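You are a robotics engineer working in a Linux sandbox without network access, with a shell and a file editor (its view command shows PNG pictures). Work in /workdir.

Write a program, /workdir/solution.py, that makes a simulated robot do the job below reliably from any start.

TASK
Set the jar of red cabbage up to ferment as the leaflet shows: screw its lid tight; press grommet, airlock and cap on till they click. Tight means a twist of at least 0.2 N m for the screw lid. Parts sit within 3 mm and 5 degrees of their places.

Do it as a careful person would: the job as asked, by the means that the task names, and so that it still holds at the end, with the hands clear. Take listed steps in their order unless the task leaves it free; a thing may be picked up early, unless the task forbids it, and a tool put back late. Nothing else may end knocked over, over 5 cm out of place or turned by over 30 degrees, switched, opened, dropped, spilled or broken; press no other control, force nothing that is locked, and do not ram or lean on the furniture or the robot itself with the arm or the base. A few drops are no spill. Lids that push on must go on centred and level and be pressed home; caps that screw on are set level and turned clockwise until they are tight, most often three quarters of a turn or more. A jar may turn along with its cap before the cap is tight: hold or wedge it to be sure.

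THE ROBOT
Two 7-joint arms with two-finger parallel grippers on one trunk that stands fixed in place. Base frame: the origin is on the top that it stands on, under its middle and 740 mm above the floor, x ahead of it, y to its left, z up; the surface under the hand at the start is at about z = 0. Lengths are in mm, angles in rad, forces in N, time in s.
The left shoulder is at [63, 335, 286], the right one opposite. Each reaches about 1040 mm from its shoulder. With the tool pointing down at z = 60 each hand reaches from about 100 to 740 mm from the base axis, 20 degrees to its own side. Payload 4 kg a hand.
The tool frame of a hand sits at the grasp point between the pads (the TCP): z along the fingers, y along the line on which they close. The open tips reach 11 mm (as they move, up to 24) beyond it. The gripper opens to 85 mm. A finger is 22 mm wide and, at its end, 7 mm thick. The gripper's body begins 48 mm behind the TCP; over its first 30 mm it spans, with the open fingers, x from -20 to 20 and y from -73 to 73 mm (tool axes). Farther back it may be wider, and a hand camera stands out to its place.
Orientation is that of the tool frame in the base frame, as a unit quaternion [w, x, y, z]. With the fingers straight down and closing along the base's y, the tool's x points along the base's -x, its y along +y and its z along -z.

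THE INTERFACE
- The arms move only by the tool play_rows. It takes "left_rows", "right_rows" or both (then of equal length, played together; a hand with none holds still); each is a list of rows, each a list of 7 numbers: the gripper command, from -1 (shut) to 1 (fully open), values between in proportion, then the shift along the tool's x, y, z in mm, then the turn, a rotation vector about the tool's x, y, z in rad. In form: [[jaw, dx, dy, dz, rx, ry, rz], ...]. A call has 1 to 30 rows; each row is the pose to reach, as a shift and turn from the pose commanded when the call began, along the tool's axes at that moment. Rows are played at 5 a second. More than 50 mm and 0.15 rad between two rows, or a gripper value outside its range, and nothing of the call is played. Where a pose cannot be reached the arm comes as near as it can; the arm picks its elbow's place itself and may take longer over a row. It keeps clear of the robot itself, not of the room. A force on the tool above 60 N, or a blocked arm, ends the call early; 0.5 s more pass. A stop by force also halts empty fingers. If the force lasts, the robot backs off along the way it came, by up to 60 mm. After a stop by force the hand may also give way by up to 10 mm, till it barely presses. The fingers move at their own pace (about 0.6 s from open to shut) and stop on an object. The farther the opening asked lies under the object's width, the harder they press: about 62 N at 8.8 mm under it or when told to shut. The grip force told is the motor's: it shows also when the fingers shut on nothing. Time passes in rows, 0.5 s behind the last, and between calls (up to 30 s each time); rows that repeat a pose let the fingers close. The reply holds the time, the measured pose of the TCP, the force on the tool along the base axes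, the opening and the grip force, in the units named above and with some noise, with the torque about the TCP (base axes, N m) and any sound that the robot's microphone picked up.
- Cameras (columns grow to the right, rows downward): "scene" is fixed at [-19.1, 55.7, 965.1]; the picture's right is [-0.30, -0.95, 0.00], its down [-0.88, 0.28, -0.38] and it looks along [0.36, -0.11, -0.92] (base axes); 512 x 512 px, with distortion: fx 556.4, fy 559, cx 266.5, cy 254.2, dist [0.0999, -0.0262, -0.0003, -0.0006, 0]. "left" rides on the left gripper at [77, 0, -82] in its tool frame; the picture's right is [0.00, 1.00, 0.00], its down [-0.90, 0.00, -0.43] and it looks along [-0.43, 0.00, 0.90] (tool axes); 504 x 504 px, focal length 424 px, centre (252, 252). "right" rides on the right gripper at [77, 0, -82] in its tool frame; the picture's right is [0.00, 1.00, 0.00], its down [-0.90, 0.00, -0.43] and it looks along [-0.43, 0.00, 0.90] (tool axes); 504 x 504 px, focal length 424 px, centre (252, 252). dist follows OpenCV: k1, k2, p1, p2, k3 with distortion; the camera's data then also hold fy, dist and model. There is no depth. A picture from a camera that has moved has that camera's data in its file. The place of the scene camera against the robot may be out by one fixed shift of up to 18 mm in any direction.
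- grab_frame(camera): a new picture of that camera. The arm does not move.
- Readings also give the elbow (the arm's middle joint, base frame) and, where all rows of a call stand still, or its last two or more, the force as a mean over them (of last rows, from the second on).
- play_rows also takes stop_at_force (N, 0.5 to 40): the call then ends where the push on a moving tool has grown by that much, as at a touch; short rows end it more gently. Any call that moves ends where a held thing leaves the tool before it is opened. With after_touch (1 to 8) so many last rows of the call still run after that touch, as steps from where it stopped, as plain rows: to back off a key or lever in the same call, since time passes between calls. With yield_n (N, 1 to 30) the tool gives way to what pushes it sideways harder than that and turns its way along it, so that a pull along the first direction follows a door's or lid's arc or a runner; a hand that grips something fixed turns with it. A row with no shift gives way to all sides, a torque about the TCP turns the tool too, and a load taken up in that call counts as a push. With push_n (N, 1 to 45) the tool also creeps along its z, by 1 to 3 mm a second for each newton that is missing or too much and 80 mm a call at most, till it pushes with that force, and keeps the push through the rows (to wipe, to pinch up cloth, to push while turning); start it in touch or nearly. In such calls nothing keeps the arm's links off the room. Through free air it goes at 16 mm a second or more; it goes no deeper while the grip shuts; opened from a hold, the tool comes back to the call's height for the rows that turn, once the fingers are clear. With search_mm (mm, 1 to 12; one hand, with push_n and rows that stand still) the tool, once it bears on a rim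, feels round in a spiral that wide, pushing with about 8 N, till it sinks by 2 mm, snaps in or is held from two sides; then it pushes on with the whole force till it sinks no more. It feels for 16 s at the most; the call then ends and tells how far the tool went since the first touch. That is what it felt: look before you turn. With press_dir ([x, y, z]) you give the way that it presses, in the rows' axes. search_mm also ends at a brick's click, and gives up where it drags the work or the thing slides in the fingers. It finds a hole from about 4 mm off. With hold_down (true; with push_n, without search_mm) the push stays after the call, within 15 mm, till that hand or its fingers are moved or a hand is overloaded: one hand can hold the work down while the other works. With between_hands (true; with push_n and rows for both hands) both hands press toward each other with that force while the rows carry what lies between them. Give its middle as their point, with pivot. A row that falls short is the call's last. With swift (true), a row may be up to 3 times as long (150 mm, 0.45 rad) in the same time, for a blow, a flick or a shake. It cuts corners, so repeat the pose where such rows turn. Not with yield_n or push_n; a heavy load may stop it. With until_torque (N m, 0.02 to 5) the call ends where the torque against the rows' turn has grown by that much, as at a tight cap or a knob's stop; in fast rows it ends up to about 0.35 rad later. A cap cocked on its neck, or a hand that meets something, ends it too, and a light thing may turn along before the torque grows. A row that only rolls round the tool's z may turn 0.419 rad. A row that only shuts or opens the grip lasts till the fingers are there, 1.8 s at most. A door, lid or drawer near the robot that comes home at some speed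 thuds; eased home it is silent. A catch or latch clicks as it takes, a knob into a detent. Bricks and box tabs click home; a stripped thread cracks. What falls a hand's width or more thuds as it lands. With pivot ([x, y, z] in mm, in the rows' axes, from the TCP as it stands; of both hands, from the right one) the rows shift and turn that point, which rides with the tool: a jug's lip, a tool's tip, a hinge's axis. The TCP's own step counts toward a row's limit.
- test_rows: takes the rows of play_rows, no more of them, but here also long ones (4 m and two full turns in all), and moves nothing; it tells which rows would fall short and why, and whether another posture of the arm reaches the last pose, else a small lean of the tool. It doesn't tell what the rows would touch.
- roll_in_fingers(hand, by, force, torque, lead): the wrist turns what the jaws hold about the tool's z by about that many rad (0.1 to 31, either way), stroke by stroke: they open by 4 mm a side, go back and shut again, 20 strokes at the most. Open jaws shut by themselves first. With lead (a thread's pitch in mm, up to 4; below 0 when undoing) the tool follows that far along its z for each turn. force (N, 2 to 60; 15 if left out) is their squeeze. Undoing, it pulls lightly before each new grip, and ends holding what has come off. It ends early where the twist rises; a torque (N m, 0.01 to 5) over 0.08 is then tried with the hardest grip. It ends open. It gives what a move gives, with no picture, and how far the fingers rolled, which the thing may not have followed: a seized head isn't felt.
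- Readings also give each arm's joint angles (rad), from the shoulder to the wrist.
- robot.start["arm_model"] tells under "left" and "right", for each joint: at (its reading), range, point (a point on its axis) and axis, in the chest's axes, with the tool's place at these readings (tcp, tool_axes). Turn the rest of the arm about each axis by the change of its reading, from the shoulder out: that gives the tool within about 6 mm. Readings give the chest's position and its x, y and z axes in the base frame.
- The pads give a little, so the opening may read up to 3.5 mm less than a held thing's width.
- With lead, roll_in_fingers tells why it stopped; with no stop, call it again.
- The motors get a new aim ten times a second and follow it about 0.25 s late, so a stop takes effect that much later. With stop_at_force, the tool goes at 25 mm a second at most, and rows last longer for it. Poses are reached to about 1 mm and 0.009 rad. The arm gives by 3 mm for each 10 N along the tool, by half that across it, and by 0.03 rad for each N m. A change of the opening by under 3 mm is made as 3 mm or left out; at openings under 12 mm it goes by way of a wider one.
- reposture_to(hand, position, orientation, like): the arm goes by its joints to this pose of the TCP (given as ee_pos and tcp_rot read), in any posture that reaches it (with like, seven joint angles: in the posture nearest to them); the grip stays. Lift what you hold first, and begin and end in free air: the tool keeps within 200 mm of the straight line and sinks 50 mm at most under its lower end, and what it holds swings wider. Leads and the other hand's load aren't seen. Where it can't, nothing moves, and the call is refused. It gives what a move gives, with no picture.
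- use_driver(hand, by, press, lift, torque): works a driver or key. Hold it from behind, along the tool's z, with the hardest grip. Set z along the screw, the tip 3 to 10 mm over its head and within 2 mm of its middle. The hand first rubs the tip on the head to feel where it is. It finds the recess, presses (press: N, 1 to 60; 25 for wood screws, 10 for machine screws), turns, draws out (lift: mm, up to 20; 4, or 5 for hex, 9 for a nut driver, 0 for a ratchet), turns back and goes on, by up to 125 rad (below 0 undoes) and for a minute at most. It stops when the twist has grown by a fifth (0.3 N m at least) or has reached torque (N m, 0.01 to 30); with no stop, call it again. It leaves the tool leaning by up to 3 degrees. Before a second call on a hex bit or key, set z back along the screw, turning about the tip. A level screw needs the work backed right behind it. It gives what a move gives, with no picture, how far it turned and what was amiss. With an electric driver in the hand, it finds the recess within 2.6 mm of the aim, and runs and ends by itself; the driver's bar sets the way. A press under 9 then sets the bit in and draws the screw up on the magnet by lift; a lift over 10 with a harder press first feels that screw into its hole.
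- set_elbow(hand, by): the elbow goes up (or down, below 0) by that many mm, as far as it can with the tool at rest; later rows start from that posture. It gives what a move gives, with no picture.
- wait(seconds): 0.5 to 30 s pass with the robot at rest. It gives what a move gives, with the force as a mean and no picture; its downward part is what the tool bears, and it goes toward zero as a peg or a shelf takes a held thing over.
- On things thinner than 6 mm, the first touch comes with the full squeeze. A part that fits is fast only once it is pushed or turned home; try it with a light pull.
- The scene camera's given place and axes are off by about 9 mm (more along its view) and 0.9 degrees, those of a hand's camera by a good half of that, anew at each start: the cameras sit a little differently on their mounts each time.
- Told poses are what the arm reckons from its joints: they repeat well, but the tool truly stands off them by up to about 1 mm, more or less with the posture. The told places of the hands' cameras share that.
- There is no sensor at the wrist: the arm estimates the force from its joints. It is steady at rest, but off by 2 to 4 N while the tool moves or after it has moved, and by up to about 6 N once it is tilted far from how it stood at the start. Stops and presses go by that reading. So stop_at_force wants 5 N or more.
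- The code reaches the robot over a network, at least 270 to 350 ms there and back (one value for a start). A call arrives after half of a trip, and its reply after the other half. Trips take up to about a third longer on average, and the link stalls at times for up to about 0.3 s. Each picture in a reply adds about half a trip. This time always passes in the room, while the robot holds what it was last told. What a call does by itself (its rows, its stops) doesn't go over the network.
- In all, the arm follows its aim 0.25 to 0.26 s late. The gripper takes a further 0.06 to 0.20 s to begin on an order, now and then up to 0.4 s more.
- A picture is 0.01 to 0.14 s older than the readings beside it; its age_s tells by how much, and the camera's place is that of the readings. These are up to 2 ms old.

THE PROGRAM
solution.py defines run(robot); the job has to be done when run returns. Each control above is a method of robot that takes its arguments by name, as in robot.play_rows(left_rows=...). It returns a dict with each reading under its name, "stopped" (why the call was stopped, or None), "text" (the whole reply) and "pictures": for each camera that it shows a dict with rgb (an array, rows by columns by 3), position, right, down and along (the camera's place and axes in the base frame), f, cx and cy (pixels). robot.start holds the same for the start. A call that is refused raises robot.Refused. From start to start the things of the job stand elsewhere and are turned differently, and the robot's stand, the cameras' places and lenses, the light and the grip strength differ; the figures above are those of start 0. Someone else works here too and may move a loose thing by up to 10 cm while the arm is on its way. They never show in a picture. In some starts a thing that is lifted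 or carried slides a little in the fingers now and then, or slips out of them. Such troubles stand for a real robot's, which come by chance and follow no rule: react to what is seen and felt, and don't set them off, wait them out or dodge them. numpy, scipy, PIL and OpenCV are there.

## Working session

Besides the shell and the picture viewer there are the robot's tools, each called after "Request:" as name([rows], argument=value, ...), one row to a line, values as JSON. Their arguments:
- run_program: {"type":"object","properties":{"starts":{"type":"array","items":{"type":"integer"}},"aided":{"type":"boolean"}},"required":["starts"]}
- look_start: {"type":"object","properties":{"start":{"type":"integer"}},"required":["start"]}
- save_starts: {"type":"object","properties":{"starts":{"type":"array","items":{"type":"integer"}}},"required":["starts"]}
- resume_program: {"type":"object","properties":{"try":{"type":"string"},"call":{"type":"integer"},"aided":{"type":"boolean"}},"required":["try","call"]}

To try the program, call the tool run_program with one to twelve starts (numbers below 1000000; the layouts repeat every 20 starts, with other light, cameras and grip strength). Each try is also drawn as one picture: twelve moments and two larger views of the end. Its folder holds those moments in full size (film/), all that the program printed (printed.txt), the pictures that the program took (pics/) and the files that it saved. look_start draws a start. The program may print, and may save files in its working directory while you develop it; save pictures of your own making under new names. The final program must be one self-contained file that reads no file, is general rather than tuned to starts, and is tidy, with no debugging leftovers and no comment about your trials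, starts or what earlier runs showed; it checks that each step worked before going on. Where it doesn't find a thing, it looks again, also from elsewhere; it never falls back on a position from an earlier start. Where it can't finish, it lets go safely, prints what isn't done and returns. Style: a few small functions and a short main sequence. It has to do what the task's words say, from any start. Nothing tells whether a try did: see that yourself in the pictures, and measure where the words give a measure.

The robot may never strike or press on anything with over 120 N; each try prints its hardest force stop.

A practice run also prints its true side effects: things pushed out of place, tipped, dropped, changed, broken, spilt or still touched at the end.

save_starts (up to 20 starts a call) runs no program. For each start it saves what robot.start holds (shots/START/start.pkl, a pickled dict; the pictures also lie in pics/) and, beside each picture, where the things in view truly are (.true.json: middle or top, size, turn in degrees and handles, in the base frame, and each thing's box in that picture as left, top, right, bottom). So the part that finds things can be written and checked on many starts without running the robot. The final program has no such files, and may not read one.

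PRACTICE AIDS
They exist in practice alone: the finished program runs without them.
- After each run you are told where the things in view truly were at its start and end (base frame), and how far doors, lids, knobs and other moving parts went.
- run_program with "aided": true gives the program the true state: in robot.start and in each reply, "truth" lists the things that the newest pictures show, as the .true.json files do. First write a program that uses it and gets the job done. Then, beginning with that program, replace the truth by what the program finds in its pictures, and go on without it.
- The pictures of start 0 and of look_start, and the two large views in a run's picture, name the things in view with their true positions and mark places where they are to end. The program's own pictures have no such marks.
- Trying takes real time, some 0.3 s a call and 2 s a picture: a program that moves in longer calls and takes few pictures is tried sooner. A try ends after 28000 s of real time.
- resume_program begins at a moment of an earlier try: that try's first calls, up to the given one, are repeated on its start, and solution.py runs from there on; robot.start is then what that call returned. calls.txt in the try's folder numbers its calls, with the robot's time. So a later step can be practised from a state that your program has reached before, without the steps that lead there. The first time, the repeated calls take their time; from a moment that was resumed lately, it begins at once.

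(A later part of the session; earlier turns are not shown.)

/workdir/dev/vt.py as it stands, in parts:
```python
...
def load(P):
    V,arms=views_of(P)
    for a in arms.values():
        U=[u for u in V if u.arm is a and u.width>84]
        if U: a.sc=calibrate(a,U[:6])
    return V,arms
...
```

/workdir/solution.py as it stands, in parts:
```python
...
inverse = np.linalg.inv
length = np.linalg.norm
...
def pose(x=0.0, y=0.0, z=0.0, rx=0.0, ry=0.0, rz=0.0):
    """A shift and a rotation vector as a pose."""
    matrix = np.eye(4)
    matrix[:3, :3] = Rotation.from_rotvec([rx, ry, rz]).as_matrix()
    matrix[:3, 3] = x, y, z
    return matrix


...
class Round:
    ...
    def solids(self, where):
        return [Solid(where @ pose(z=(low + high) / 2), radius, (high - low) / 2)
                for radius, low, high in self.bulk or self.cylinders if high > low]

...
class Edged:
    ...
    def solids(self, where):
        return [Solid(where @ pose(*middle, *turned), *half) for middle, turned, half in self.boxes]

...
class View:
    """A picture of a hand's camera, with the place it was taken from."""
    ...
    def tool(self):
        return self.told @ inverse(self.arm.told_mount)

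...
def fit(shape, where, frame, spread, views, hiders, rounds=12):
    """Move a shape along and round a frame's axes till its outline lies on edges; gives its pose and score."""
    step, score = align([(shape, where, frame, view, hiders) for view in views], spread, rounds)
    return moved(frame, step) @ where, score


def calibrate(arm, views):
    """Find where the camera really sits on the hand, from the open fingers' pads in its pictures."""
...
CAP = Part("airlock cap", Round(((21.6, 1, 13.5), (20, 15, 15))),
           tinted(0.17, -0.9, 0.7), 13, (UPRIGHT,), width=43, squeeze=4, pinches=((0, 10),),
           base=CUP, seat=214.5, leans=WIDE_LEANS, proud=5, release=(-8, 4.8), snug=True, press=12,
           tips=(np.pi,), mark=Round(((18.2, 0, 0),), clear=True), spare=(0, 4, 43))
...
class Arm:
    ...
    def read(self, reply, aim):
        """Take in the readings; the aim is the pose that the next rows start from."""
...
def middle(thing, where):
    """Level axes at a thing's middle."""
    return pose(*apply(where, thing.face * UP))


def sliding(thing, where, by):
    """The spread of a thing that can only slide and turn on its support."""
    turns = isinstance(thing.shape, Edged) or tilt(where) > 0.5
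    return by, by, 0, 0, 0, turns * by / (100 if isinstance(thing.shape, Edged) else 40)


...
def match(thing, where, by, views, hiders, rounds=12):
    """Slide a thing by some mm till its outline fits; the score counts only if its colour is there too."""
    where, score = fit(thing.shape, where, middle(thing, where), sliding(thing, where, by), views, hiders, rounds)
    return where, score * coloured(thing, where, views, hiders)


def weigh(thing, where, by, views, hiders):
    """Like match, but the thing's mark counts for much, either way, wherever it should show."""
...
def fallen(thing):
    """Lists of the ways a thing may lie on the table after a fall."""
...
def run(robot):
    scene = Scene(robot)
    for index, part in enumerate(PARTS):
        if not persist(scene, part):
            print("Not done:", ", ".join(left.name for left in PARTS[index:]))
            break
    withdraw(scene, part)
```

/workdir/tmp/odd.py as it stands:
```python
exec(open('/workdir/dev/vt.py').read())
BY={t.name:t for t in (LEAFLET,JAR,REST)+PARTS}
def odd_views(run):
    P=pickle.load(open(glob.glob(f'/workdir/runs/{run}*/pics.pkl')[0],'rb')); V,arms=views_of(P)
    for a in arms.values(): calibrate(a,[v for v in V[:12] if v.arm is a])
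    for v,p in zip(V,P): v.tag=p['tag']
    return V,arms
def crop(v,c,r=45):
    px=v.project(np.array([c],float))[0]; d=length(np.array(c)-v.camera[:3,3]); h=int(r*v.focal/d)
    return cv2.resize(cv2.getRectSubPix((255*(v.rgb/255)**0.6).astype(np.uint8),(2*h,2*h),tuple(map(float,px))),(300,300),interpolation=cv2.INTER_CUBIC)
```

Request:
run_program(starts=[234,235,236,237,238,239,240,241,242,243,244,245])

```text
start 234: the program ran to its end; ended at 1406 s after 578 calls; force stops 0; side effects: none; picture: runs/096_start234/film.png
truly, at the start (base frame, mm): jar of red cabbage middle [340.0, -56.0, 70.0], turned -75.0 degrees; press grid middle [96.0, -217.0, 16.0], turned 29.0 degrees; stoneware weight middle [428.0, -205.0, 13.0], turned -98.0 degrees; sealing ring middle [222.0, 86.0, 19.0], turned -91.0 degrees; float middle [204.0, 287.0, 17.0], turned 165.0 degrees; screw lid middle [117.0, -102.0, 22.0], turned 103.0 degrees; grommet middle [331.0, 57.0, 36.0], turned -91.0 degrees; airlock cup middle [379.0, 196.0, 18.0], turned 45.0 degrees; airlock cap middle [112.0, 138.0, 8.0], turned 95.0 degrees; leaflet middle [529.0, 80.0, 133.0], turned -90.0 degrees; drying rest middle [267.0, 85.0, 17.0], turned -91.0 degrees
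truly, at the end (base frame, mm): jar of red cabbage middle [341.0, -57.0, 70.0], turned -76.0 degrees; screw lid middle [341.0, -57.0, 142.0], turned -84.0 degrees; grommet middle [341.0, -57.0, 166.0], turned -90.0 degrees; airlock cup middle [341.0, -57.0, 190.0], turned 150.0 degrees; airlock cap middle [341.0, -57.0, 222.0], turned 128.0 degrees; knurled nut middle [255.0, -540.0, 205.0], turned -90.0 degrees; copper hopper middle [255.0, -540.0, 144.0], turned -90.0 degrees; coffee mill middle [255.0, -540.0, 103.0], turned -90.0 degrees; grounds drawer middle [237.0, -540.0, 44.0], turned -90.0 degrees; scrap tray middle [240.0, -705.0, 14.0], turned -90.0 degrees
airlock cap: the airlock cap is not where it was
airlock cap: it stuck 12 mm too high
airlock cap: it stuck 12 mm too high
airlock cap: it lies another way

start 235: the program ran to its end; ended at 987 s after 371 calls; force stops 0; side effects: none; picture: runs/096_start235/film.png
truly, at the start (base frame, mm): jar of red cabbage middle [318.0, -42.0, 70.0], turned -92.0 degrees; press grid middle [363.0, -284.0, 16.0], turned -21.0 degrees; stoneware weight middle [176.0, -82.0, 13.0], turned 8.0 degrees; sealing ring middle [197.0, 103.0, 19.0], turned -77.0 degrees; float middle [227.0, 341.0, 17.0], turned -160.0 degrees; screw lid middle [197.0, -258.0, 22.0], turned 76.0 degrees; grommet middle [310.0, 101.0, 36.0], turned -77.0 degrees; airlock cup middle [266.0, 305.0, 18.0], turned -82.0 degrees; airlock cap middle [314.0, 226.0, 8.0], turned -90.0 degrees; leaflet middle [529.0, 80.0, 133.0], turned -90.0 degrees; drying rest middle [241.0, 113.0, 17.0], turned -77.0 degrees; leaflet middle [721.0, 130.0, 133.0], turned 90.0 degrees
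truly, at the end (base frame, mm): jar of red cabbage middle [319.0, -43.0, 70.0], turned -92.0 degrees; screw lid middle [319.0, -43.0, 142.0], turned -112.0 degrees; grommet middle [319.0, -43.0, 166.0], turned -75.0 degrees; airlock cup middle [319.0, -43.0, 190.0], turned 150.0 degrees; airlock cap middle [319.0, -43.0, 222.0], turned -90.0 degrees; knurled nut middle [255.0, -540.0, 205.0], turned -90.0 degrees; copper hopper middle [255.0, -540.0, 144.0], turned -90.0 degrees; coffee mill middle [255.0, -540.0, 103.0], turned -90.0 degrees; grounds drawer middle [237.0, -540.0, 44.0], turned -90.0 degrees; scrap tray middle [240.0, -705.0, 14.0], turned -90.0 degrees
airlock cap: a part popped out

start 236: the program ran to its end; ended at 1133 s after 495 calls; force stops 0; side effects: none; picture: runs/096_start236/film.png
truly, at the start (base frame, mm): jar of red cabbage middle [302.0, -60.0, 70.0], turned -74.0 degrees; press grid middle [155.0, -31.0, 16.0], turned -132.0 degrees; stoneware weight middle [330.0, -241.0, 13.0], turned -6.0 degrees; sealing ring middle [260.0, 100.0, 19.0], turned -90.0 degrees; float middle [164.0, 260.0, 17.0], turned 156.0 degrees; screw lid middle [232.0, -277.0, 22.0], turned -178.0 degrees; grommet middle [370.0, 73.0, 36.0], turned -90.0 degrees; airlock cup middle [349.0, 288.0, 18.0], turned 77.0 degrees; airlock cap middle [315.0, 193.0, 8.0], turned 69.0 degrees; leaflet middle [519.0, 57.0, 133.0], turned -88.0 degrees; leaflet middle [721.0, 130.0, 133.0], turned 90.0 degrees; drying rest middle [305.0, 100.0, 17.0], turned -90.0 degrees; orange t-shirt middle [757.0, -269.0, 36.0], its own corners (two of the hem, then the upper outer ends) [[836.0, -264.0, 5.0], [764.0, -272.0, 5.0], [708.0,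 -171.0, 5.0], [812.0, -346.0, 5.0]], the middle of its top edge [673.0, -246.0, 9.0], 20% lying open; enamel basin middle [760.0, -260.0, 40.0], turned 90.0 degrees; new burr middle [220.0, -410.0, 41.0], turned -90.0 degrees
truly, at the end (base frame, mm): jar of red cabbage middle [300.0, -60.0, 70.0], turned -74.0 degrees; stoneware weight middle [302.0, -61.0, 122.0], turned -2.0 degrees; float middle [301.0, -61.0, 204.0], turned 158.0 degrees; screw lid middle [300.0, -60.0, 142.0], turned -7.0 degrees; grommet middle [300.0, -60.0, 166.0], turned -90.0 degrees; airlock cup middle [300.0, -60.0, 190.0], turned 150.0 degrees; airlock cap middle [300.0, -60.0, 222.0], turned 69.0 degrees; knurled nut middle [255.0, -540.0, 205.0], turned -90.0 degrees; copper hopper middle [255.0, -540.0, 144.0], turned -90.0 degrees; coffee mill middle [255.0, -540.0, 103.0], turned -90.0 degrees; grounds drawer middle [237.0, -540.0, 44.0], turned -90.0 degrees; scrap tray middle [240.0, -705.0, 14.0], turned -90.0 degrees
screw lid: it stuck 28 mm too high
grommet: it stuck 5 mm too high

start 237: the program ran to its end; ended at 1028 s after 375 calls; force stops 0; side effects: none; picture: runs/096_start237/film.png
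truly, at the start (base frame, mm): jar of red cabbage middle [309.0, -63.0, 70.0], turned -100.0 degrees; press grid middle [376.0, -354.0, 16.0], turned -65.0 degrees; stoneware weight middle [318.0, -266.0, 13.0], turned -82.0 degrees; sealing ring middle [242.0, 122.0, 19.0], turned -115.0 degrees; float middle [162.0, 248.0, 17.0], turned -125.0 degrees; screw lid middle [152.0, -191.0, 22.0], turned 98.0 degrees; grommet middle [330.0, 50.0, 36.0], turned -115.0 degrees; airlock cup middle [174.0, -38.0, 18.0], turned -147.0 degrees; airlock cap middle [321.0, 258.0, 8.0], turned -10.0 degrees; leaflet middle [525.0, 68.0, 133.0], turned -89.0 degrees; leaflet middle [721.0, 130.0, 133.0], turned 90.0 degrees; drying rest middle [283.0, 102.0, 17.0], turned -115.0 degrees
truly, at the end (base frame, mm): jar of red cabbage middle [310.0, -64.0, 70.0], turned -100.0 degrees; float middle [309.0, -64.0, 204.0], turned -123.0 degrees; screw lid middle [310.0, -64.0, 142.0], turned -92.0 degrees; grommet middle [310.0, -64.0, 166.0], turned -114.0 degrees; airlock cup middle [310.0, -64.0, 190.0], turned 60.0 degrees; airlock cap middle [310.0, -64.0, 222.0], turned -10.0 degrees; knurled nut middle [255.0, -540.0, 205.0], turned -90.0 degrees; copper hopper middle [255.0, -540.0, 144.0], turned -90.0 degrees; coffee mill middle [255.0, -540.0, 103.0], turned -90.0 degrees; grounds drawer middle [237.0, -540.0, 44.0], turned -90.0 degrees; scrap tray middle [240.0, -705.0, 14.0], turned -90.0 degrees
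screw lid: the screw lid is not where it was

start 238: the program ran to its end; ended at 1514 s after 498 calls; force stops 0; side effects: none; picture: runs/096_start238/film.png
truly, at the start (base frame, mm): jar of red cabbage middle [285.0, -114.0, 70.0], turned -90.0 degrees; press grid middle [319.0, -265.0, 16.0], turned -62.0 degrees; stoneware weight middle [95.0, -184.0, 13.0], turned 174.0 degrees; sealing ring middle [174.0, 75.0, 19.0], turned -111.0 degrees; float middle [215.0, 189.0, 17.0], turned 47.0 degrees; screw lid middle [206.0, -262.0, 22.0], turned -153.0 degrees; grommet middle [267.0, 11.0, 36.0], turned -111.0 degrees; airlock cup middle [247.0, 183.0, 18.0], turned -73.0 degrees; airlock cap middle [329.0, 118.0, 8.0], turned -32.0 degrees; leaflet middle [479.0, 30.0, 133.0], turned -90.0 degrees; leaflet middle [671.0, 80.0, 133.0], turned 90.0 degrees; orange t-shirt middle [707.0, -319.0, 36.0], its own corners (two of the hem, then the upper outer ends) [[786.0, -314.0, 5.0], [714.0, -322.0, 5.0], [658.0, -221.0, 5.0], [762.0, -396.0, 5.0]], the middle of its top edge [623.0, -296.0, 9.0], 20% lying open; enamel basin middle [710.0, -310.0, 40.0], turned 90.0 degrees; drying rest middle [216.0, 59.0, 17.0], turned -111.0 degrees; new burr middle [170.0, -460.0, 41.0], turned -90.0 degrees
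truly, at the end (base frame, mm): jar of red cabbage middle [286.0, -114.0, 70.0], turned -90.0 degrees; float middle [285.0, -114.0, 205.0], turned 51.0 degrees; screw lid middle [286.0, -114.0, 142.0], turned 25.0 degrees; grommet middle [286.0, -114.0, 166.0], turned -102.0 degrees; airlock cup middle [286.0, -114.0, 190.0], turned -71.0 degrees; airlock cap middle [286.0, -114.0, 222.0], turned -32.0 degrees; knurled nut middle [205.0, -590.0, 205.0], turned -90.0 degrees; copper hopper middle [205.0, -590.0, 144.0], turned -90.0 degrees; coffee mill middle [205.0, -590.0, 103.0], turned -90.0 degrees; grounds drawer middle [187.0, -590.0, 44.0], turned -90.0 degrees; scrap tray middle [190.0, -755.0, 14.0], turned -90.0 degrees; new burr middle [170.0, -460.0, 41.0], turned -90.0 degrees
screw lid: the screw lid is not where it was
grommet: it slipped out of the fingers
grommet: it slipped out of the fingers
grommet: it slipped out of the fingers

start 239: the program ran to its end; ended at 1109 s after 398 calls; force stops 0; side effects: none; picture: runs/096_start239/film.png
truly, at the start (base frame, mm): jar of red cabbage middle [231.0, -90.0, 70.0], turned -99.0 degrees; press grid middle [308.0, -229.0, 16.0], turned 4.0 degrees; stoneware weight middle [400.0, -336.0, 13.0], turned 64.0 degrees; sealing ring middle [183.0, 47.0, 19.0], turned -89.0 degrees; float middle [123.0, 259.0, 17.0], turned -34.0 degrees; screw lid middle [260.0, -343.0, 22.0], turned 76.0 degrees; grommet middle [294.0, 22.0, 36.0], turned -89.0 degrees; airlock cup middle [208.0, -212.0, 18.0], turned -115.0 degrees; airlock cap middle [77.0, 200.0, 8.0], turned 112.0 degrees; leaflet middle [467.0, 4.0, 133.0], turned -88.0 degrees; leaflet middle [671.0, 80.0,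 133.0], turned 90.0 degrees; drying rest middle [228.0, 48.0, 17.0], turned -89.0 degrees; orange t-shirt middle [707.0, -319.0, 36.0], its own corners (two of the hem, then the upper outer ends) [[786.0, -314.0, 5.0], [714.0, -322.0, 5.0], [658.0, -221.0, 5.0], [762.0, -396.0, 5.0]], the middle of its top edge [623.0, -296.0, 9.0], 20% lying open; enamel basin middle [710.0, -310.0, 40.0], turned 90.0 degrees
truly, at the end (base frame, mm): jar of red cabbage middle [233.0, -91.0, 70.0], turned -100.0 degrees; float middle [233.0, -90.0, 204.0], turned -35.0 degrees; screw lid middle [233.0, -91.0, 142.0], turned -119.0 degrees; grommet middle [233.0, -91.0, 166.0], turned -90.0 degrees; airlock cup middle [233.0, -91.0, 190.0], turned 93.0 degrees; airlock cap middle [233.0, -91.0, 222.0], turned 112.0 degrees; knurled nut middle [205.0, -590.0, 205.0], turned -90.0 degrees; copper hopper middle [205.0, -590.0, 144.0], turned -90.0 degrees; coffee mill middle [205.0, -590.0, 103.0], turned -90.0 degrees; grounds drawer middle [187.0, -590.0, 44.0], turned -90.0 degrees; scrap tray middle [190.0, -755.0, 14.0], turned -90.0 degrees; new burr middle [170.0, -460.0, 41.0], turned -90.0 degrees
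screw lid: it slipped out of the fingers

start 240: the program ran to its end; ended at 925 s after 359 calls; force stops 0; side effects: none; picture: runs/096_start240/film.png
truly, at the start (base frame, mm): jar of red cabbage middle [268.0, -102.0, 70.0], turned -90.0 degrees; press grid middle [478.0, -232.0, 16.0], turned 173.0 degrees; stoneware weight middle [384.0, -371.0, 13.0], turned 63.0 degrees; sealing ring middle [186.0, 112.0, 19.0], turned -90.0 degrees; float middle [430.0, -145.0, 17.0], turned -90.0 degrees; screw lid middle [301.0, -233.0, 22.0], turned -8.0 degrees; grommet middle [296.0, 86.0, 36.0], turned -90.0 degrees; airlock cup middle [321.0, 183.0, 18.0], turned 48.0 degrees; airlock cap middle [156.0, -37.0, 8.0], turned 179.0 degrees; leaflet middle [454.0, 94.0, 133.0], turned -90.0 degrees; knurled nut middle [255.0, -590.0, 205.0], turned -90.0 degrees; copper hopper middle [255.0, -590.0, 144.0], turned -90.0 degrees; new burr middle [220.0, -460.0, 41.0], turned -90.0 degrees; coffee mill middle [255.0, -590.0, 103.0], turned -90.0 degrees; leaflet middle [721.0, 80.0, 133.0], turned 90.0 degrees; grounds drawer middle [237.0, -590.0, 44.0], turned -90.0 degrees
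truly, at the end (base frame, mm): jar of red cabbage middle [269.0, -102.0, 70.0], turned -89.0 degrees; screw lid middle [269.0, -102.0, 142.0], turned 163.0 degrees; grommet middle [269.0, -102.0, 166.0], turned -90.0 degrees; airlock cup middle [269.0, -102.0, 190.0], turned -177.0 degrees; airlock cap middle [269.0, -102.0, 222.0], turned 179.0 degrees; knurled nut middle [255.0, -590.0, 205.0], turned -90.0 degrees; copper hopper middle [255.0, -590.0, 144.0], turned -90.0 degrees; coffee mill middle [255.0, -590.0, 103.0], turned -90.0 degrees; grounds drawer middle [237.0, -590.0, 44.0], turned -90.0 degrees; scrap tray middle [240.0, -755.0, 14.0], turned -90.0 degrees; new burr middle [220.0, -460.0, 41.0], turned -90.0 degrees

start 241: the program ran to its end; ended at 1065 s after 434 calls; force stops 0; side effects: none; picture: runs/096_start241/film.png
truly, at the start (base frame, mm): jar of red cabbage middle [280.0, -29.0, 70.0], turned -88.0 degrees; press grid middle [355.0, -247.0, 16.0], turned -90.0 degrees; stoneware weight middle [181.0, -161.0, 13.0], turned -171.0 degrees; sealing ring middle [260.0, 100.0, 19.0], turned -90.0 degrees; float middle [182.0, 239.0, 17.0], turned 13.0 degrees; screw lid middle [226.0, -281.0, 22.0], turned 58.0 degrees; grommet middle [370.0, 73.0, 36.0], turned -90.0 degrees; airlock cup middle [247.0, 191.0, 18.0], turned 142.0 degrees; airlock cap middle [134.0, -26.0, 8.0], turned -89.0 degrees; leaflet middle [529.0, 80.0, 133.0], turned -90.0 degrees; drying rest middle [305.0, 100.0, 17.0], turned -90.0 degrees; leaflet middle [721.0, 130.0, 133.0], turned 90.0 degrees
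truly, at the end (base frame, mm): jar of red cabbage middle [281.0, -30.0, 70.0], turned -88.0 degrees; screw lid middle [281.0, -30.0, 142.0], turned -126.0 degrees; grommet middle [281.0, -30.0, 166.0], turned -91.0 degrees; airlock cup middle [281.0, -30.0, 190.0], turned 150.0 degrees; airlock cap middle [281.0, -30.0, 222.0], turned -89.0 degrees; knurled nut middle [255.0, -540.0, 205.0], turned -90.0 degrees; copper hopper middle [255.0, -540.0, 144.0], turned -90.0 degrees; coffee mill middle [255.0, -540.0, 103.0], turned -90.0 degrees; grounds drawer middle [237.0, -540.0, 44.0], turned -90.0 degrees; scrap tray middle [240.0, -705.0, 14.0], turned -90.0 degrees
grommet: it stuck 7 mm too high

start 242: the program ran to its end; ended at 1058 s after 382 calls; force stops 0; side effects: none; picture: runs/096_start242/film.png
truly, at the start (base frame, mm): jar of red cabbage middle [325.0, 14.0, 70.0], turned -111.0 degrees; press grid middle [445.0, -201.0, 16.0], turned 171.0 degrees; stoneware weight middle [285.0, -226.0, 13.0], turned 79.0 degrees; sealing ring middle [260.0, 150.0, 19.0], turned -90.0 degrees; float middle [166.0, 223.0, 17.0], turned -128.0 degrees; screw lid middle [104.0, -133.0, 22.0], turned -109.0 degrees; grommet middle [370.0, 123.0, 36.0], turned -90.0 degrees; airlock cup middle [249.0, 238.0, 18.0], turned -10.0 degrees; airlock cap middle [200.0, -19.0, 8.0], turned -127.0 degrees; leaflet middle [521.0, 122.0, 133.0], turned -92.0 degrees; drying rest middle [305.0, 150.0, 17.0], turned -90.0 degrees; leaflet middle [721.0, 180.0, 133.0], turned 90.0 degrees
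truly, at the end (base frame, mm): jar of red cabbage middle [325.0, 14.0, 70.0], turned -112.0 degrees; press grid middle [325.0, 14.0, 121.0], turned 170.0 degrees; stoneware weight middle [325.0, 13.0, 122.0], turned 75.0 degrees; float middle [325.0, 13.0, 204.0], turned -131.0 degrees; screw lid middle [325.0, 14.0, 142.0], turned 64.0 degrees; grommet middle [325.0, 14.0, 166.0], turned -90.0 degrees; airlock cup middle [325.0, 14.0, 190.0], turned 165.0 degrees; airlock cap middle [325.0, 14.0, 222.0], turned -124.0 degrees; knurled nut middle [255.0, -490.0, 205.0], turned -90.0 degrees; copper hopper middle [255.0, -490.0, 144.0], turned -90.0 degrees; coffee mill middle [255.0, -490.0, 103.0], turned -90.0 degrees; grounds drawer middle [237.0, -490.0, 44.0], turned -90.0 degrees; scrap tray middle [240.0, -655.0, 14.0], turned -90.0 degrees
weight: it slipped out of the fingers

start 243: the program ran to its end; ended at 882 s after 337 calls; force stops 0; side effects: none; picture: runs/096_start243/film.png
truly, at the start (base frame, mm): jar of red cabbage middle [301.0, 64.0, 70.0], turned -95.0 degrees; press grid middle [403.0, -177.0, 16.0], turned -14.0 degrees; stoneware weight middle [305.0, -236.0, 13.0], turned 117.0 degrees; sealing ring middle [256.0, 210.0, 19.0], turned -89.0 degrees; float middle [30.0, 125.0, 17.0], turned 179.0 degrees; screw lid middle [173.0, -60.0, 22.0], turned 178.0 degrees; grommet middle [367.0, 185.0, 36.0], turned -89.0 degrees; airlock cup middle [272.0, 357.0, 18.0], turned -53.0 degrees; airlock cap middle [192.0, 56.0, 8.0], turned 24.0 degrees; leaflet middle [518.0, 166.0, 133.0], turned -88.0 degrees; drying rest middle [301.0, 211.0, 17.0], turned -89.0 degrees; orange t-shirt middle [757.0,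 -169.0, 36.0], its own corners (two of the hem, then the upper outer ends) [[836.0, -165.0, 5.0], [764.0, -173.0, 5.0], [708.0, -71.0, 5.0], [812.0, -246.0, 5.0]], the middle of its top edge [673.0, -146.0, 9.0], 20% lying open; enamel basin middle [760.0, -160.0, 40.0], turned 90.0 degrees; leaflet middle [721.0, 230.0, 133.0], turned 90.0 degrees
truly, at the end (base frame, mm): jar of red cabbage middle [302.0, 65.0, 70.0], turned -95.0 degrees; stoneware weight middle [303.0, 64.0, 122.0], turned 117.0 degrees; float middle [303.0, 65.0, 204.0], turned 179.0 degrees; screw lid middle [302.0, 65.0, 142.0], turned -9.0 degrees; grommet middle [302.0, 65.0, 166.0], turned -89.0 degrees; airlock cup middle [302.0, 65.0, 190.0], turned 166.0 degrees; airlock cap middle [302.0, 65.0, 222.0], turned 24.0 degrees; knurled nut middle [255.0, -440.0, 205.0], turned -90.0 degrees; copper hopper middle [255.0, -440.0, 144.0], turned -90.0 degrees; scrap tray middle [240.0, -605.0, 14.0], turned -90.0 degrees; coffee mill middle [255.0, -440.0, 103.0], turned -90.0 degrees; grounds drawer middle [237.0, -440.0, 44.0], turned -90.0 degrees

start 244: the program ran to its end; ended at 918 s after 349 calls; force stops 0; side effects: none; picture: runs/096_start244/film.png
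truly, at the start (base frame, mm): jar of red cabbage middle [297.0, -6.0, 70.0], turned -87.0 degrees; press grid middle [333.0, -161.0, 16.0], turned -104.0 degrees; stoneware weight middle [422.0, -168.0, 13.0], turned 27.0 degrees; sealing ring middle [227.0, 146.0, 19.0], turned -76.0 degrees; float middle [167.0, 5.0, 17.0], turned 109.0 degrees; screw lid middle [125.0, -120.0, 22.0], turned 72.0 degrees; grommet middle [340.0, 147.0, 36.0], turned -76.0 degrees; airlock cup middle [183.0, 288.0, 18.0], turned 88.0 degrees; airlock cap middle [331.0, 289.0, 8.0], turned 153.0 degrees; leaflet middle [518.0, 123.0, 133.0], turned -90.0 degrees; drying rest middle [271.0, 157.0, 17.0], turned -76.0 degrees; leaflet middle [721.0, 180.0, 133.0], turned 90.0 degrees
truly, at the end (base frame, mm): jar of red cabbage middle [298.0, -7.0, 70.0], turned -87.0 degrees; stoneware weight middle [299.0, -7.0, 122.0], turned 27.0 degrees; float middle [298.0, -7.0, 204.0], turned 107.0 degrees; screw lid middle [298.0, -7.0, 142.0], turned -115.0 degrees; grommet middle [298.0, -7.0, 166.0], turned -75.0 degrees; airlock cup middle [298.0, -7.0, 190.0], turned 129.0 degrees; airlock cap middle [298.0, -7.0, 222.0], turned 154.0 degrees; knurled nut middle [255.0, -490.0, 205.0], turned -90.0 degrees; copper hopper middle [255.0, -490.0, 144.0], turned -90.0 degrees; coffee mill middle [255.0, -490.0, 103.0], turned -90.0 degrees; grounds drawer middle [237.0, -490.0, 44.0], turned -90.0 degrees; scrap tray middle [240.0, -655.0, 14.0], turned -90.0 degrees

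start 245: the program ran to its end; ended at 902 s after 341 calls; force stops 0; side effects: none; picture: runs/096_start245/film.png
truly, at the start (base frame, mm): jar of red cabbage middle [269.0, -46.0, 70.0], turned -83.0 degrees; press grid middle [280.0, -270.0, 16.0], turned 141.0 degrees; stoneware weight middle [95.0, -106.0, 13.0], turned -92.0 degrees; sealing ring middle [141.0, 109.0, 19.0], turned -93.0 degrees; float middle [119.0, 5.0, 17.0], turned 100.0 degrees; screw lid middle [430.0, -237.0, 22.0], turned 81.0 degrees; grommet middle [250.0, 77.0, 36.0], turned -93.0 degrees; airlock cup middle [335.0, 265.0, 18.0], turned 159.0 degrees; airlock cap middle [148.0, 207.0, 8.0], turned -48.0 degrees; leaflet middle [523.0, 61.0, 133.0], turned -91.0 degrees; leaflet middle [721.0, 130.0, 133.0], turned 90.0 degrees; drying rest middle [186.0, 107.0, 17.0], turned -93.0 degrees
truly, at the end (base frame, mm): jar of red cabbage middle [269.0, -46.0, 70.0], turned -85.0 degrees; stoneware weight middle [269.0, -45.0, 122.0], turned -94.0 degrees; float middle [270.0, -46.0, 204.0], turned 98.0 degrees; screw lid middle [269.0, -46.0, 142.0], turned -109.0 degrees; grommet middle [269.0, -46.0, 166.0], turned -91.0 degrees; airlock cup middle [269.0, -46.0, 190.0], turned 150.0 degrees; airlock cap middle [269.0, -46.0, 222.0], turned -48.0 degrees; copper hopper middle [255.0, -540.0, 144.0], turned -90.0 degrees; coffee mill middle [255.0, -540.0, 103.0], turned -90.0 degrees; grounds drawer middle [237.0, -540.0, 44.0], turned -90.0 degrees; scrap tray middle [240.0, -705.0, 14.0], turned -90.0 degrees
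```

```bash
cd /workdir; cmp solution.py tmp/final_096.py && echo same; cat tmp/stages.py; ls runs/096_start234 | head; ls runs/096_start234/pics | wc -l; head -c 600 runs/096_start234/calls.txt
```

```text
same
import glob, json, sys
from PIL import Image, ImageDraw
runs=sorted(glob.glob(f'runs/{sys.argv[1]}_start*'))
S=250
W=Image.new('RGB',(6*S,4*S))
for i,r in enumerate(runs):
    pics=[(f[:-5]+'.png',json.load(open(f))) for f in sorted(glob.glob(r+'/pics/*.json'))]
    for k,(z,box) in enumerate(((277,(112,90,392,370)),(357,(132,120,372,360)))):
        c=[f for f,d in pics if abs(d['position'][2]-z)<1.3 and abs(d['along'][2]+0.902)<0.01]
        if not c: continue
        im=Image.open(c[-1]).convert('RGB').crop(box).resize((S,S)); ImageDraw.Draw(im).text((4,4),r[-3:]+' '+c[-1].split('/')[-1][:3],fill=(255,255,0))
        W.paste(im,((i%6)*S,((i//6)*2+k)*S))
W.save('tmp/m.png')
calls.txt
film
film.png
pics
printed.txt
solution.py
192
1 7.9 s reposture_to
2 9.4 s play_rows
3 11.1 s reposture_to
4 11.4 s grab_frame
5 15.5 s reposture_to
6 15.8 s grab_frame
7 19.9 s reposture_to
8 20.2 s grab_frame
9 24.3 s reposture_to
10 24.6 s grab_frame
11 28.7 s reposture_to
12 29.0 s grab_frame
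13 33.1 s reposture_to
14 33.4 s grab_frame
15 42.1 s reposture_to
16 43.7 s play_rows
17 52.1 s reposture_to
18 52.3 s grab_frame
19 56.5 s reposture_to
20 56.7 s grab_frame
21 60.9 s reposture_to
22 61.1 s grab_frame
23 65.2 s reposture_to
24 65.5 s grab_frame
25 69.6 s reposture_to
26 69.9 s grab_frame
27 74.0 s reposture_to
28 74.3 s grab_fra
```

View /workdir/runs/096_start234/film.png

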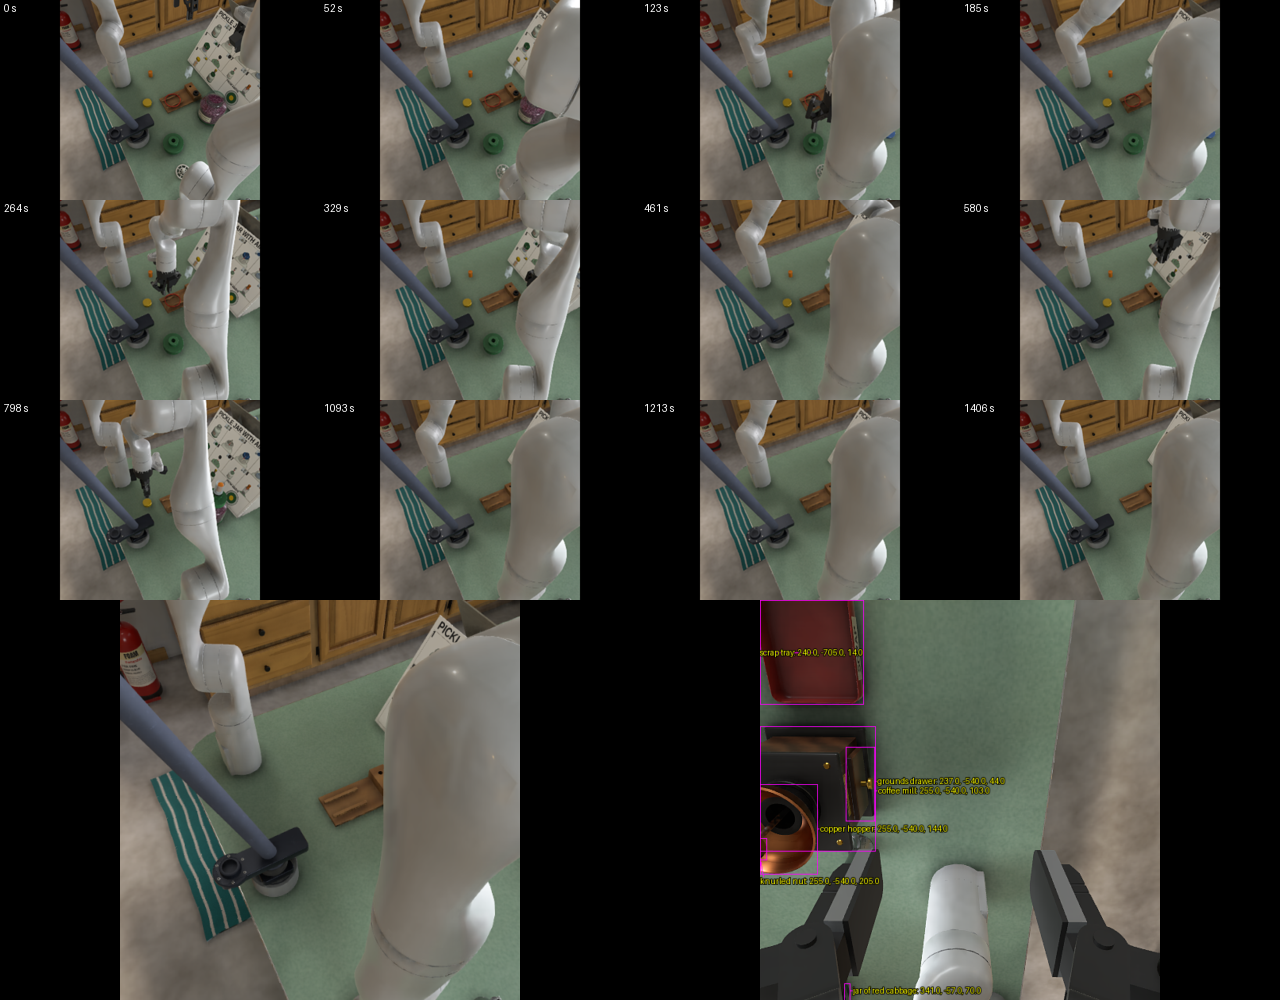

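```bash
cd /workdir && python tmp/stages.py 096 && python - <<'E'
import glob, json
from PIL import Image, ImageDraw
runs=sorted(glob.glob('runs/096_start*'))
pics=[(f[:-5]+'.png',json.load(open(f))) for f in sorted(glob.glob(runs[0]+'/pics/*.json'))]
print([(f.split('/')[-1][:5],round(d['position'][2])) for f,d in pics][-45:])
E
```

```text
[('284_r', 367), ('286_r', 316), ('295_r', 366), ('309_r', 361), ('314_r', 220), ('316_r', 160), ('321_r', 219), ('325_r', 432), ('328_r', 370), ('336_r', 356), ('340_r', 357), ('345_r', 196), ('347_r', 136), ('353_l', 421), ('355_l', 420), ('357_l', 421), ('359_l', 421), ('362_l', 421), ('364_l', 421), ('368_r', 421), ('370_r', 421), ('372_r', 420), ('374_r', 421), ('377_r', 420), ('379_r', 420), ('382_r', 197), ('384_r', 137), ('389_r', 198), ('393_r', 365), ('400_l', 473), ('404_l', 409), ('406_l', 346), ('483_l', 391), ('486_l', 408), ('488_l', 344), ('574_r', 196), ('580_r', 198), ('582_r', 137), ('587_r', 197), ('590_r', 365), ('597_l', 362), ('604_l', 410), ('606_l', 347), ('614_l', 371), ('628_l', 366)]
```

View /workdir/tmp/m.png

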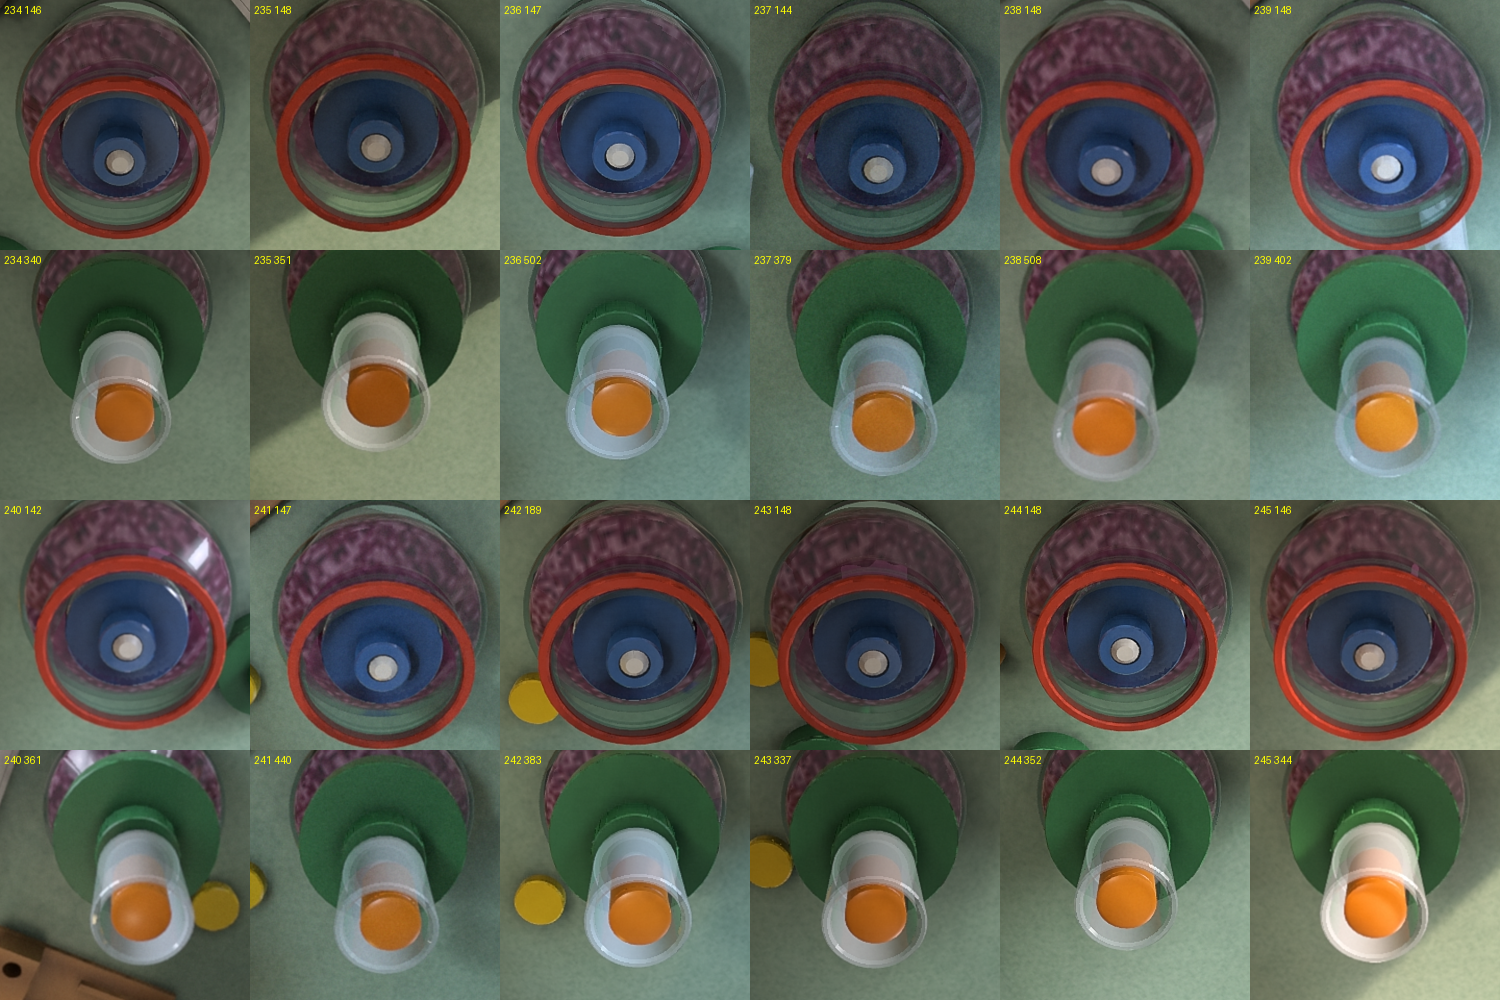

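```bash
cd /workdir && python - <<'E'
import glob
from PIL import Image, ImageDraw
ids=['345_r','347_r','382_r','384_r','389_r','393_r','400_l','406_l','574_r','580_r','587_r','597_l','606_l','614_l','628_l']
S=300; W=Image.new('RGB',(5*S,3*S))
for i,k in enumerate(ids):
    f=glob.glob(f'runs/096_start234/pics/{k}*.png')[0]
    im=Image.open(f).convert('RGB').resize((S,S)); ImageDraw.Draw(im).text((4,4),k,fill=(255,0,0)); W.paste(im,((i%5)*S,(i//5)*S))
W.save('tmp/m.png')
E
```

```text
(no output)
```

View /workdir/tmp/m.png

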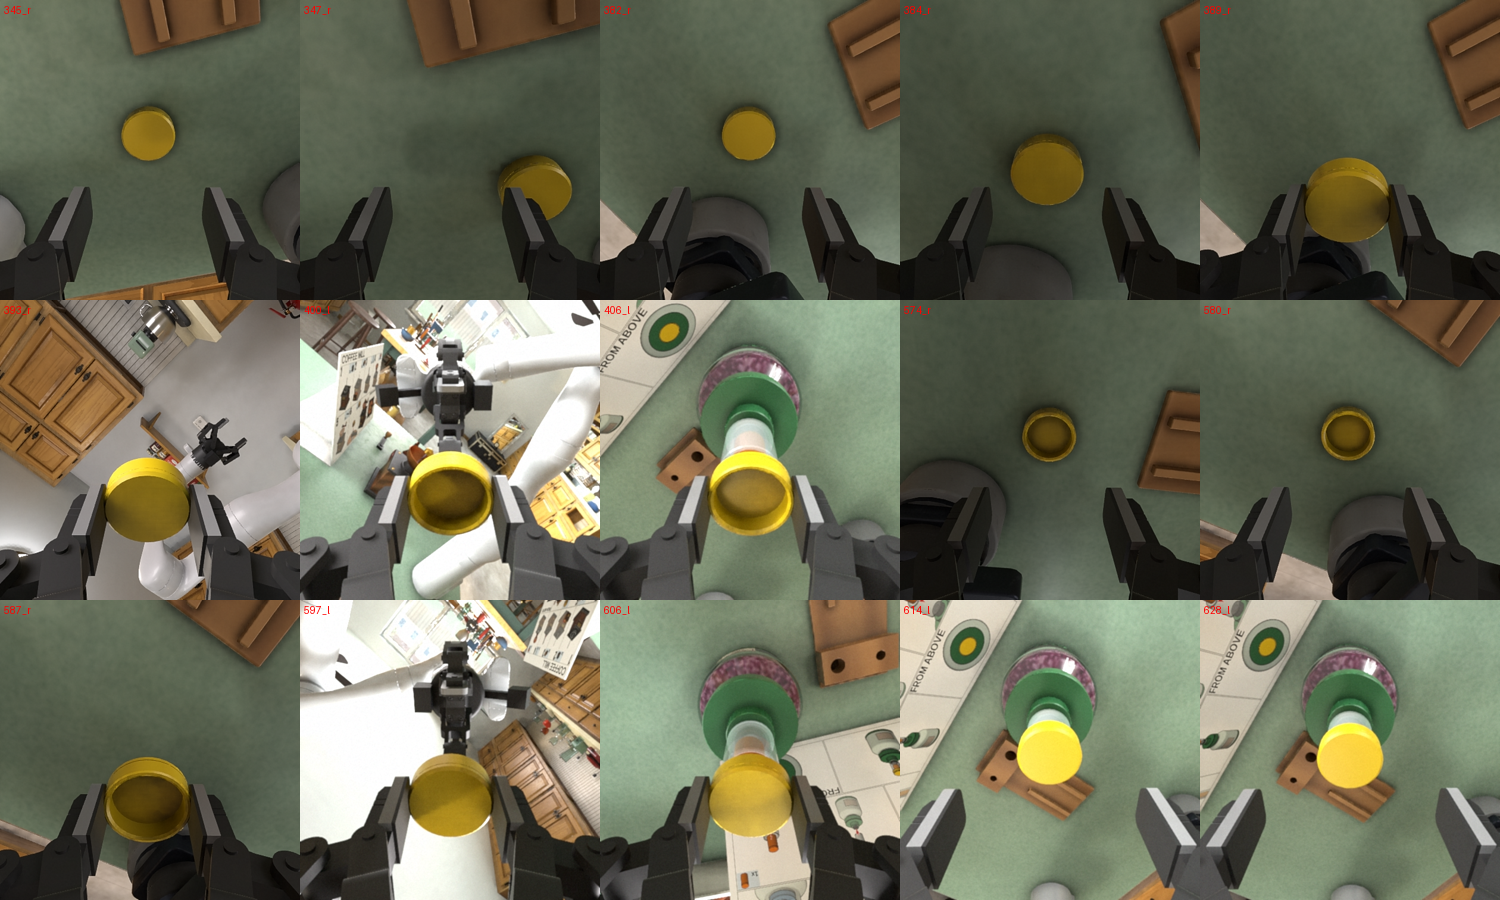

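```bash
cd /workdir && ls runs/*/pics.pkl | awk -F/ '{print substr($2,1,3)}' | uniq -c | tr '\n' ' '; cat runs/096_start234/pics/382_r*.json | head -30; cat tmp/u32.py 2>/dev/null | head -60; nproc
```

```text
      1 019       1 023       1 024       1 027       1 028       1 029       1 031       1 032       1 035       1 039       1 048       1 049       1 050       1 051       1 052       1 053       1 061       1 062       1 063       1 064       1 065       1 066       1 068       1 069       1 070       1 071       1 073      10 077      12 090       3 091       4 092       4 093       4 094       3 095 {"position": [122.3, 153.4, 197.2], "right": [0.8663, -0.4997, 0.0005], "down": [-0.4509, -0.7811, 0.4321], "along": [-0.2155, -0.3746, -0.9018], "f": 424.0, "cx": 252.0, "cy": 252.0, "age_s": 0.045}exec(open('/workdir/tmp/odd.py').read())
from multiprocessing import Pool
deg=lambda W:int(round(np.degrees(np.arccos(np.clip(W[2,2],-1,1)))))
def one(run):
    P=pickle.load(open(glob.glob(f'/workdir/runs/{run}*/pics.pkl')[0],'rb')); V,arms=views_of(P)
    for a in arms.values(): calibrate(a,[v for v in V[:12] if v.arm is a])
    T={}; [T.update(v.truth) for v in V[:12]]
    S=Scene.__new__(Scene); S.poses={}; S.stack=[JAR]; S.misses=[]; S.upset=set(); S.bounds=(-480,500); t0=time.time()
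    S.search(LEAFLET,V[:12]); S.search(JAR,V[:12]); S.search(REST,V[:12])
    for p in PARTS:
        if TN[p.name] in T and (T[TN[p.name]]['tilt']<3 or p is CUP): S.search(p,V[:12])
    [S.true_up(a,V[:12]) for a in arms.values()]
    S.upset=set(PARTS); S.search_all(V[:12]); out=[run+' %.0fs'%(time.time()-t0)]
    for p in PARTS:
        t=T.get(TN[p.name])
        if not t or p is RING: continue
        if p not in S.poses: out.append(p.name+' NOT FOUND'); continue
        s='  %-12s true %3d survey %3d e%.0f |'%(p.name,t['tilt'],deg(S.poses[p]),length(err(p,S.poses[p],T))); W=S.poses[p]
        for i,(v,q) in enumerate(zip(V,P)):
            if i<12: continue
            if not(q.get('tag')==p.name and i%2==0 or 'fits' in q and q['load'] is None and p.name not in q['stack'] and q['fits'][0][0]==p.name): continue
            for start in (W,pose(*t['centre'][:2])@p.attitudes[0][0])[:1+('tag' in q)]:
                S.poses[p]=start
                try: S.check_attitude(p,v)
                except Trouble: s+='!'
                s+='%d e%.0f,'%(deg(S.poses[p]),length(err(p,S.poses[p],v.truth)))
            s+=' '
        S.poses[p]=W; out.append(s)
    return '\n'.join(out)
if __name__=='__main__':
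    with Pool(2) as p:
        for r in p.imap(one,sys.argv[1:]): print(r,flush=True)
2
```

```bash
cd /workdir && cat tmp/odd.py | head -30; cat > tmp/rawv.py <<'E'
"""Views from the plain pics of an unaided run."""
import sys,glob,json,types,numpy as np,cv2
sys.path.insert(0,'/workdir'); 
exec(open('/workdir/tmp/lib.py').read())
np.set_printoptions(suppress=True,precision=2,linewidth=200)
_d=np.array([-0.43,0,0.90]);_d/=length(_d)
MOUNT=np.eye(4); MOUNT[:3]=np.column_stack([[0,1,0],np.cross(_d,[0,1,0]),_d,[77,0,-82]])
def raw(run):
    arms={s:types.SimpleNamespace(side=s) for s in 'lr'}; files=sorted(glob.glob(f'/workdir/runs/{run}/pics/*.json'))
    files={f.split('/')[-1][:5]:f for f in files if 'scene' not in f and not f.split('/')[-1].startswith('000')}
    def view(k,w=85):
        d=json.load(open(files[k])); d['rgb']=cv2.imread(files[k][:-5]+'.png')[...,::-1]; a=arms[k[-1]]
        t=np.eye(4); t[:3]=np.column_stack([d[x] for x in ('right','down','along','position')])
        a.pose=t@inverse(MOUNT); a.width=w; return View(a,d)
    for s,a in arms.items(): calibrate(a,[view(k) for k in files if k[-1]==s][:6] if 0 else [view(k) for k in [k for k in files if k[-1]==s][:6]])
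    return view,files
E
cp solution.py tmp/lib.py; cat > tmp/v1.py <<'E'
exec(open('/workdir/tmp/rawv.py').read())
view,files=raw('096_start234')
for k in ('345_r','382_r','384_r','574_r','580_r'):
    v=view(k,57); place=pose(*v.tool[:2,3])
    for name,att in (('up',pose()),('down',next(fallen(CAP))[0])):
        w,s=match(CAP,place@att,6,[v],[],9)
        wm,sh=fit(CAP.mark,w,middle(CAP,w),sliding(CAP,w,0.4),[v],CAP.shape.solids(w)[:1],6)
        print(k,name,'%.2f mark %.2f weigh %.2f'%(s,sh,weigh(CAP,place@att,6,[v],[])[1]),w[:3,3])
E
python tmp/v1.py
```

```text
exec(open('/workdir/dev/vt.py').read())
BY={t.name:t for t in (LEAFLET,JAR,REST)+PARTS}
def odd_views(run):
    P=pickle.load(open(glob.glob(f'/workdir/runs/{run}*/pics.pkl')[0],'rb')); V,arms=views_of(P)
    for a in arms.values(): calibrate(a,[v for v in V[:12] if v.arm is a])
    for v,p in zip(V,P): v.tag=p['tag']
    return V,arms
def crop(v,c,r=45):
    px=v.project(np.array([c],float))[0]; d=length(np.array(c)-v.camera[:3,3]); h=int(r*v.focal/d)
    return cv2.resize(cv2.getRectSubPix((255*(v.rgb/255)**0.6).astype(np.uint8),(2*h,2*h),tuple(map(float,px))),(300,300),interpolation=cv2.INTER_CUBIC)
345_r up 0.62 mark 0.00 weigh 0.62 [111.92 136.74   0.  ]
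345_r down 0.67 mark 0.20 weigh 0.57 [112.22 136.66  15.  ]
382_r up 0.57 mark 0.00 weigh 0.57 [84.28 87.03  0.  ]
382_r down 0.64 mark 0.23 weigh 0.60 [84.51 87.25 15.  ]
384_r up 0.58 mark 0.00 weigh 0.58 [84.29 87.33  0.  ]
384_r down 0.60 mark 0.20 weigh 0.54 [84.43 87.48 15.  ]
574_r up 0.56 mark 0.00 weigh 0.56 [83.7  85.66  0.  ]
574_r down 0.66 mark 0.65 weigh 1.24 [83.82 85.86 15.  ]
580_r up 0.58 mark 0.00 weigh 0.58 [83.62 85.25  0.  ]
580_r down 0.67 mark 0.71 weigh 1.28 [83.98 85.49 15.  ]
```

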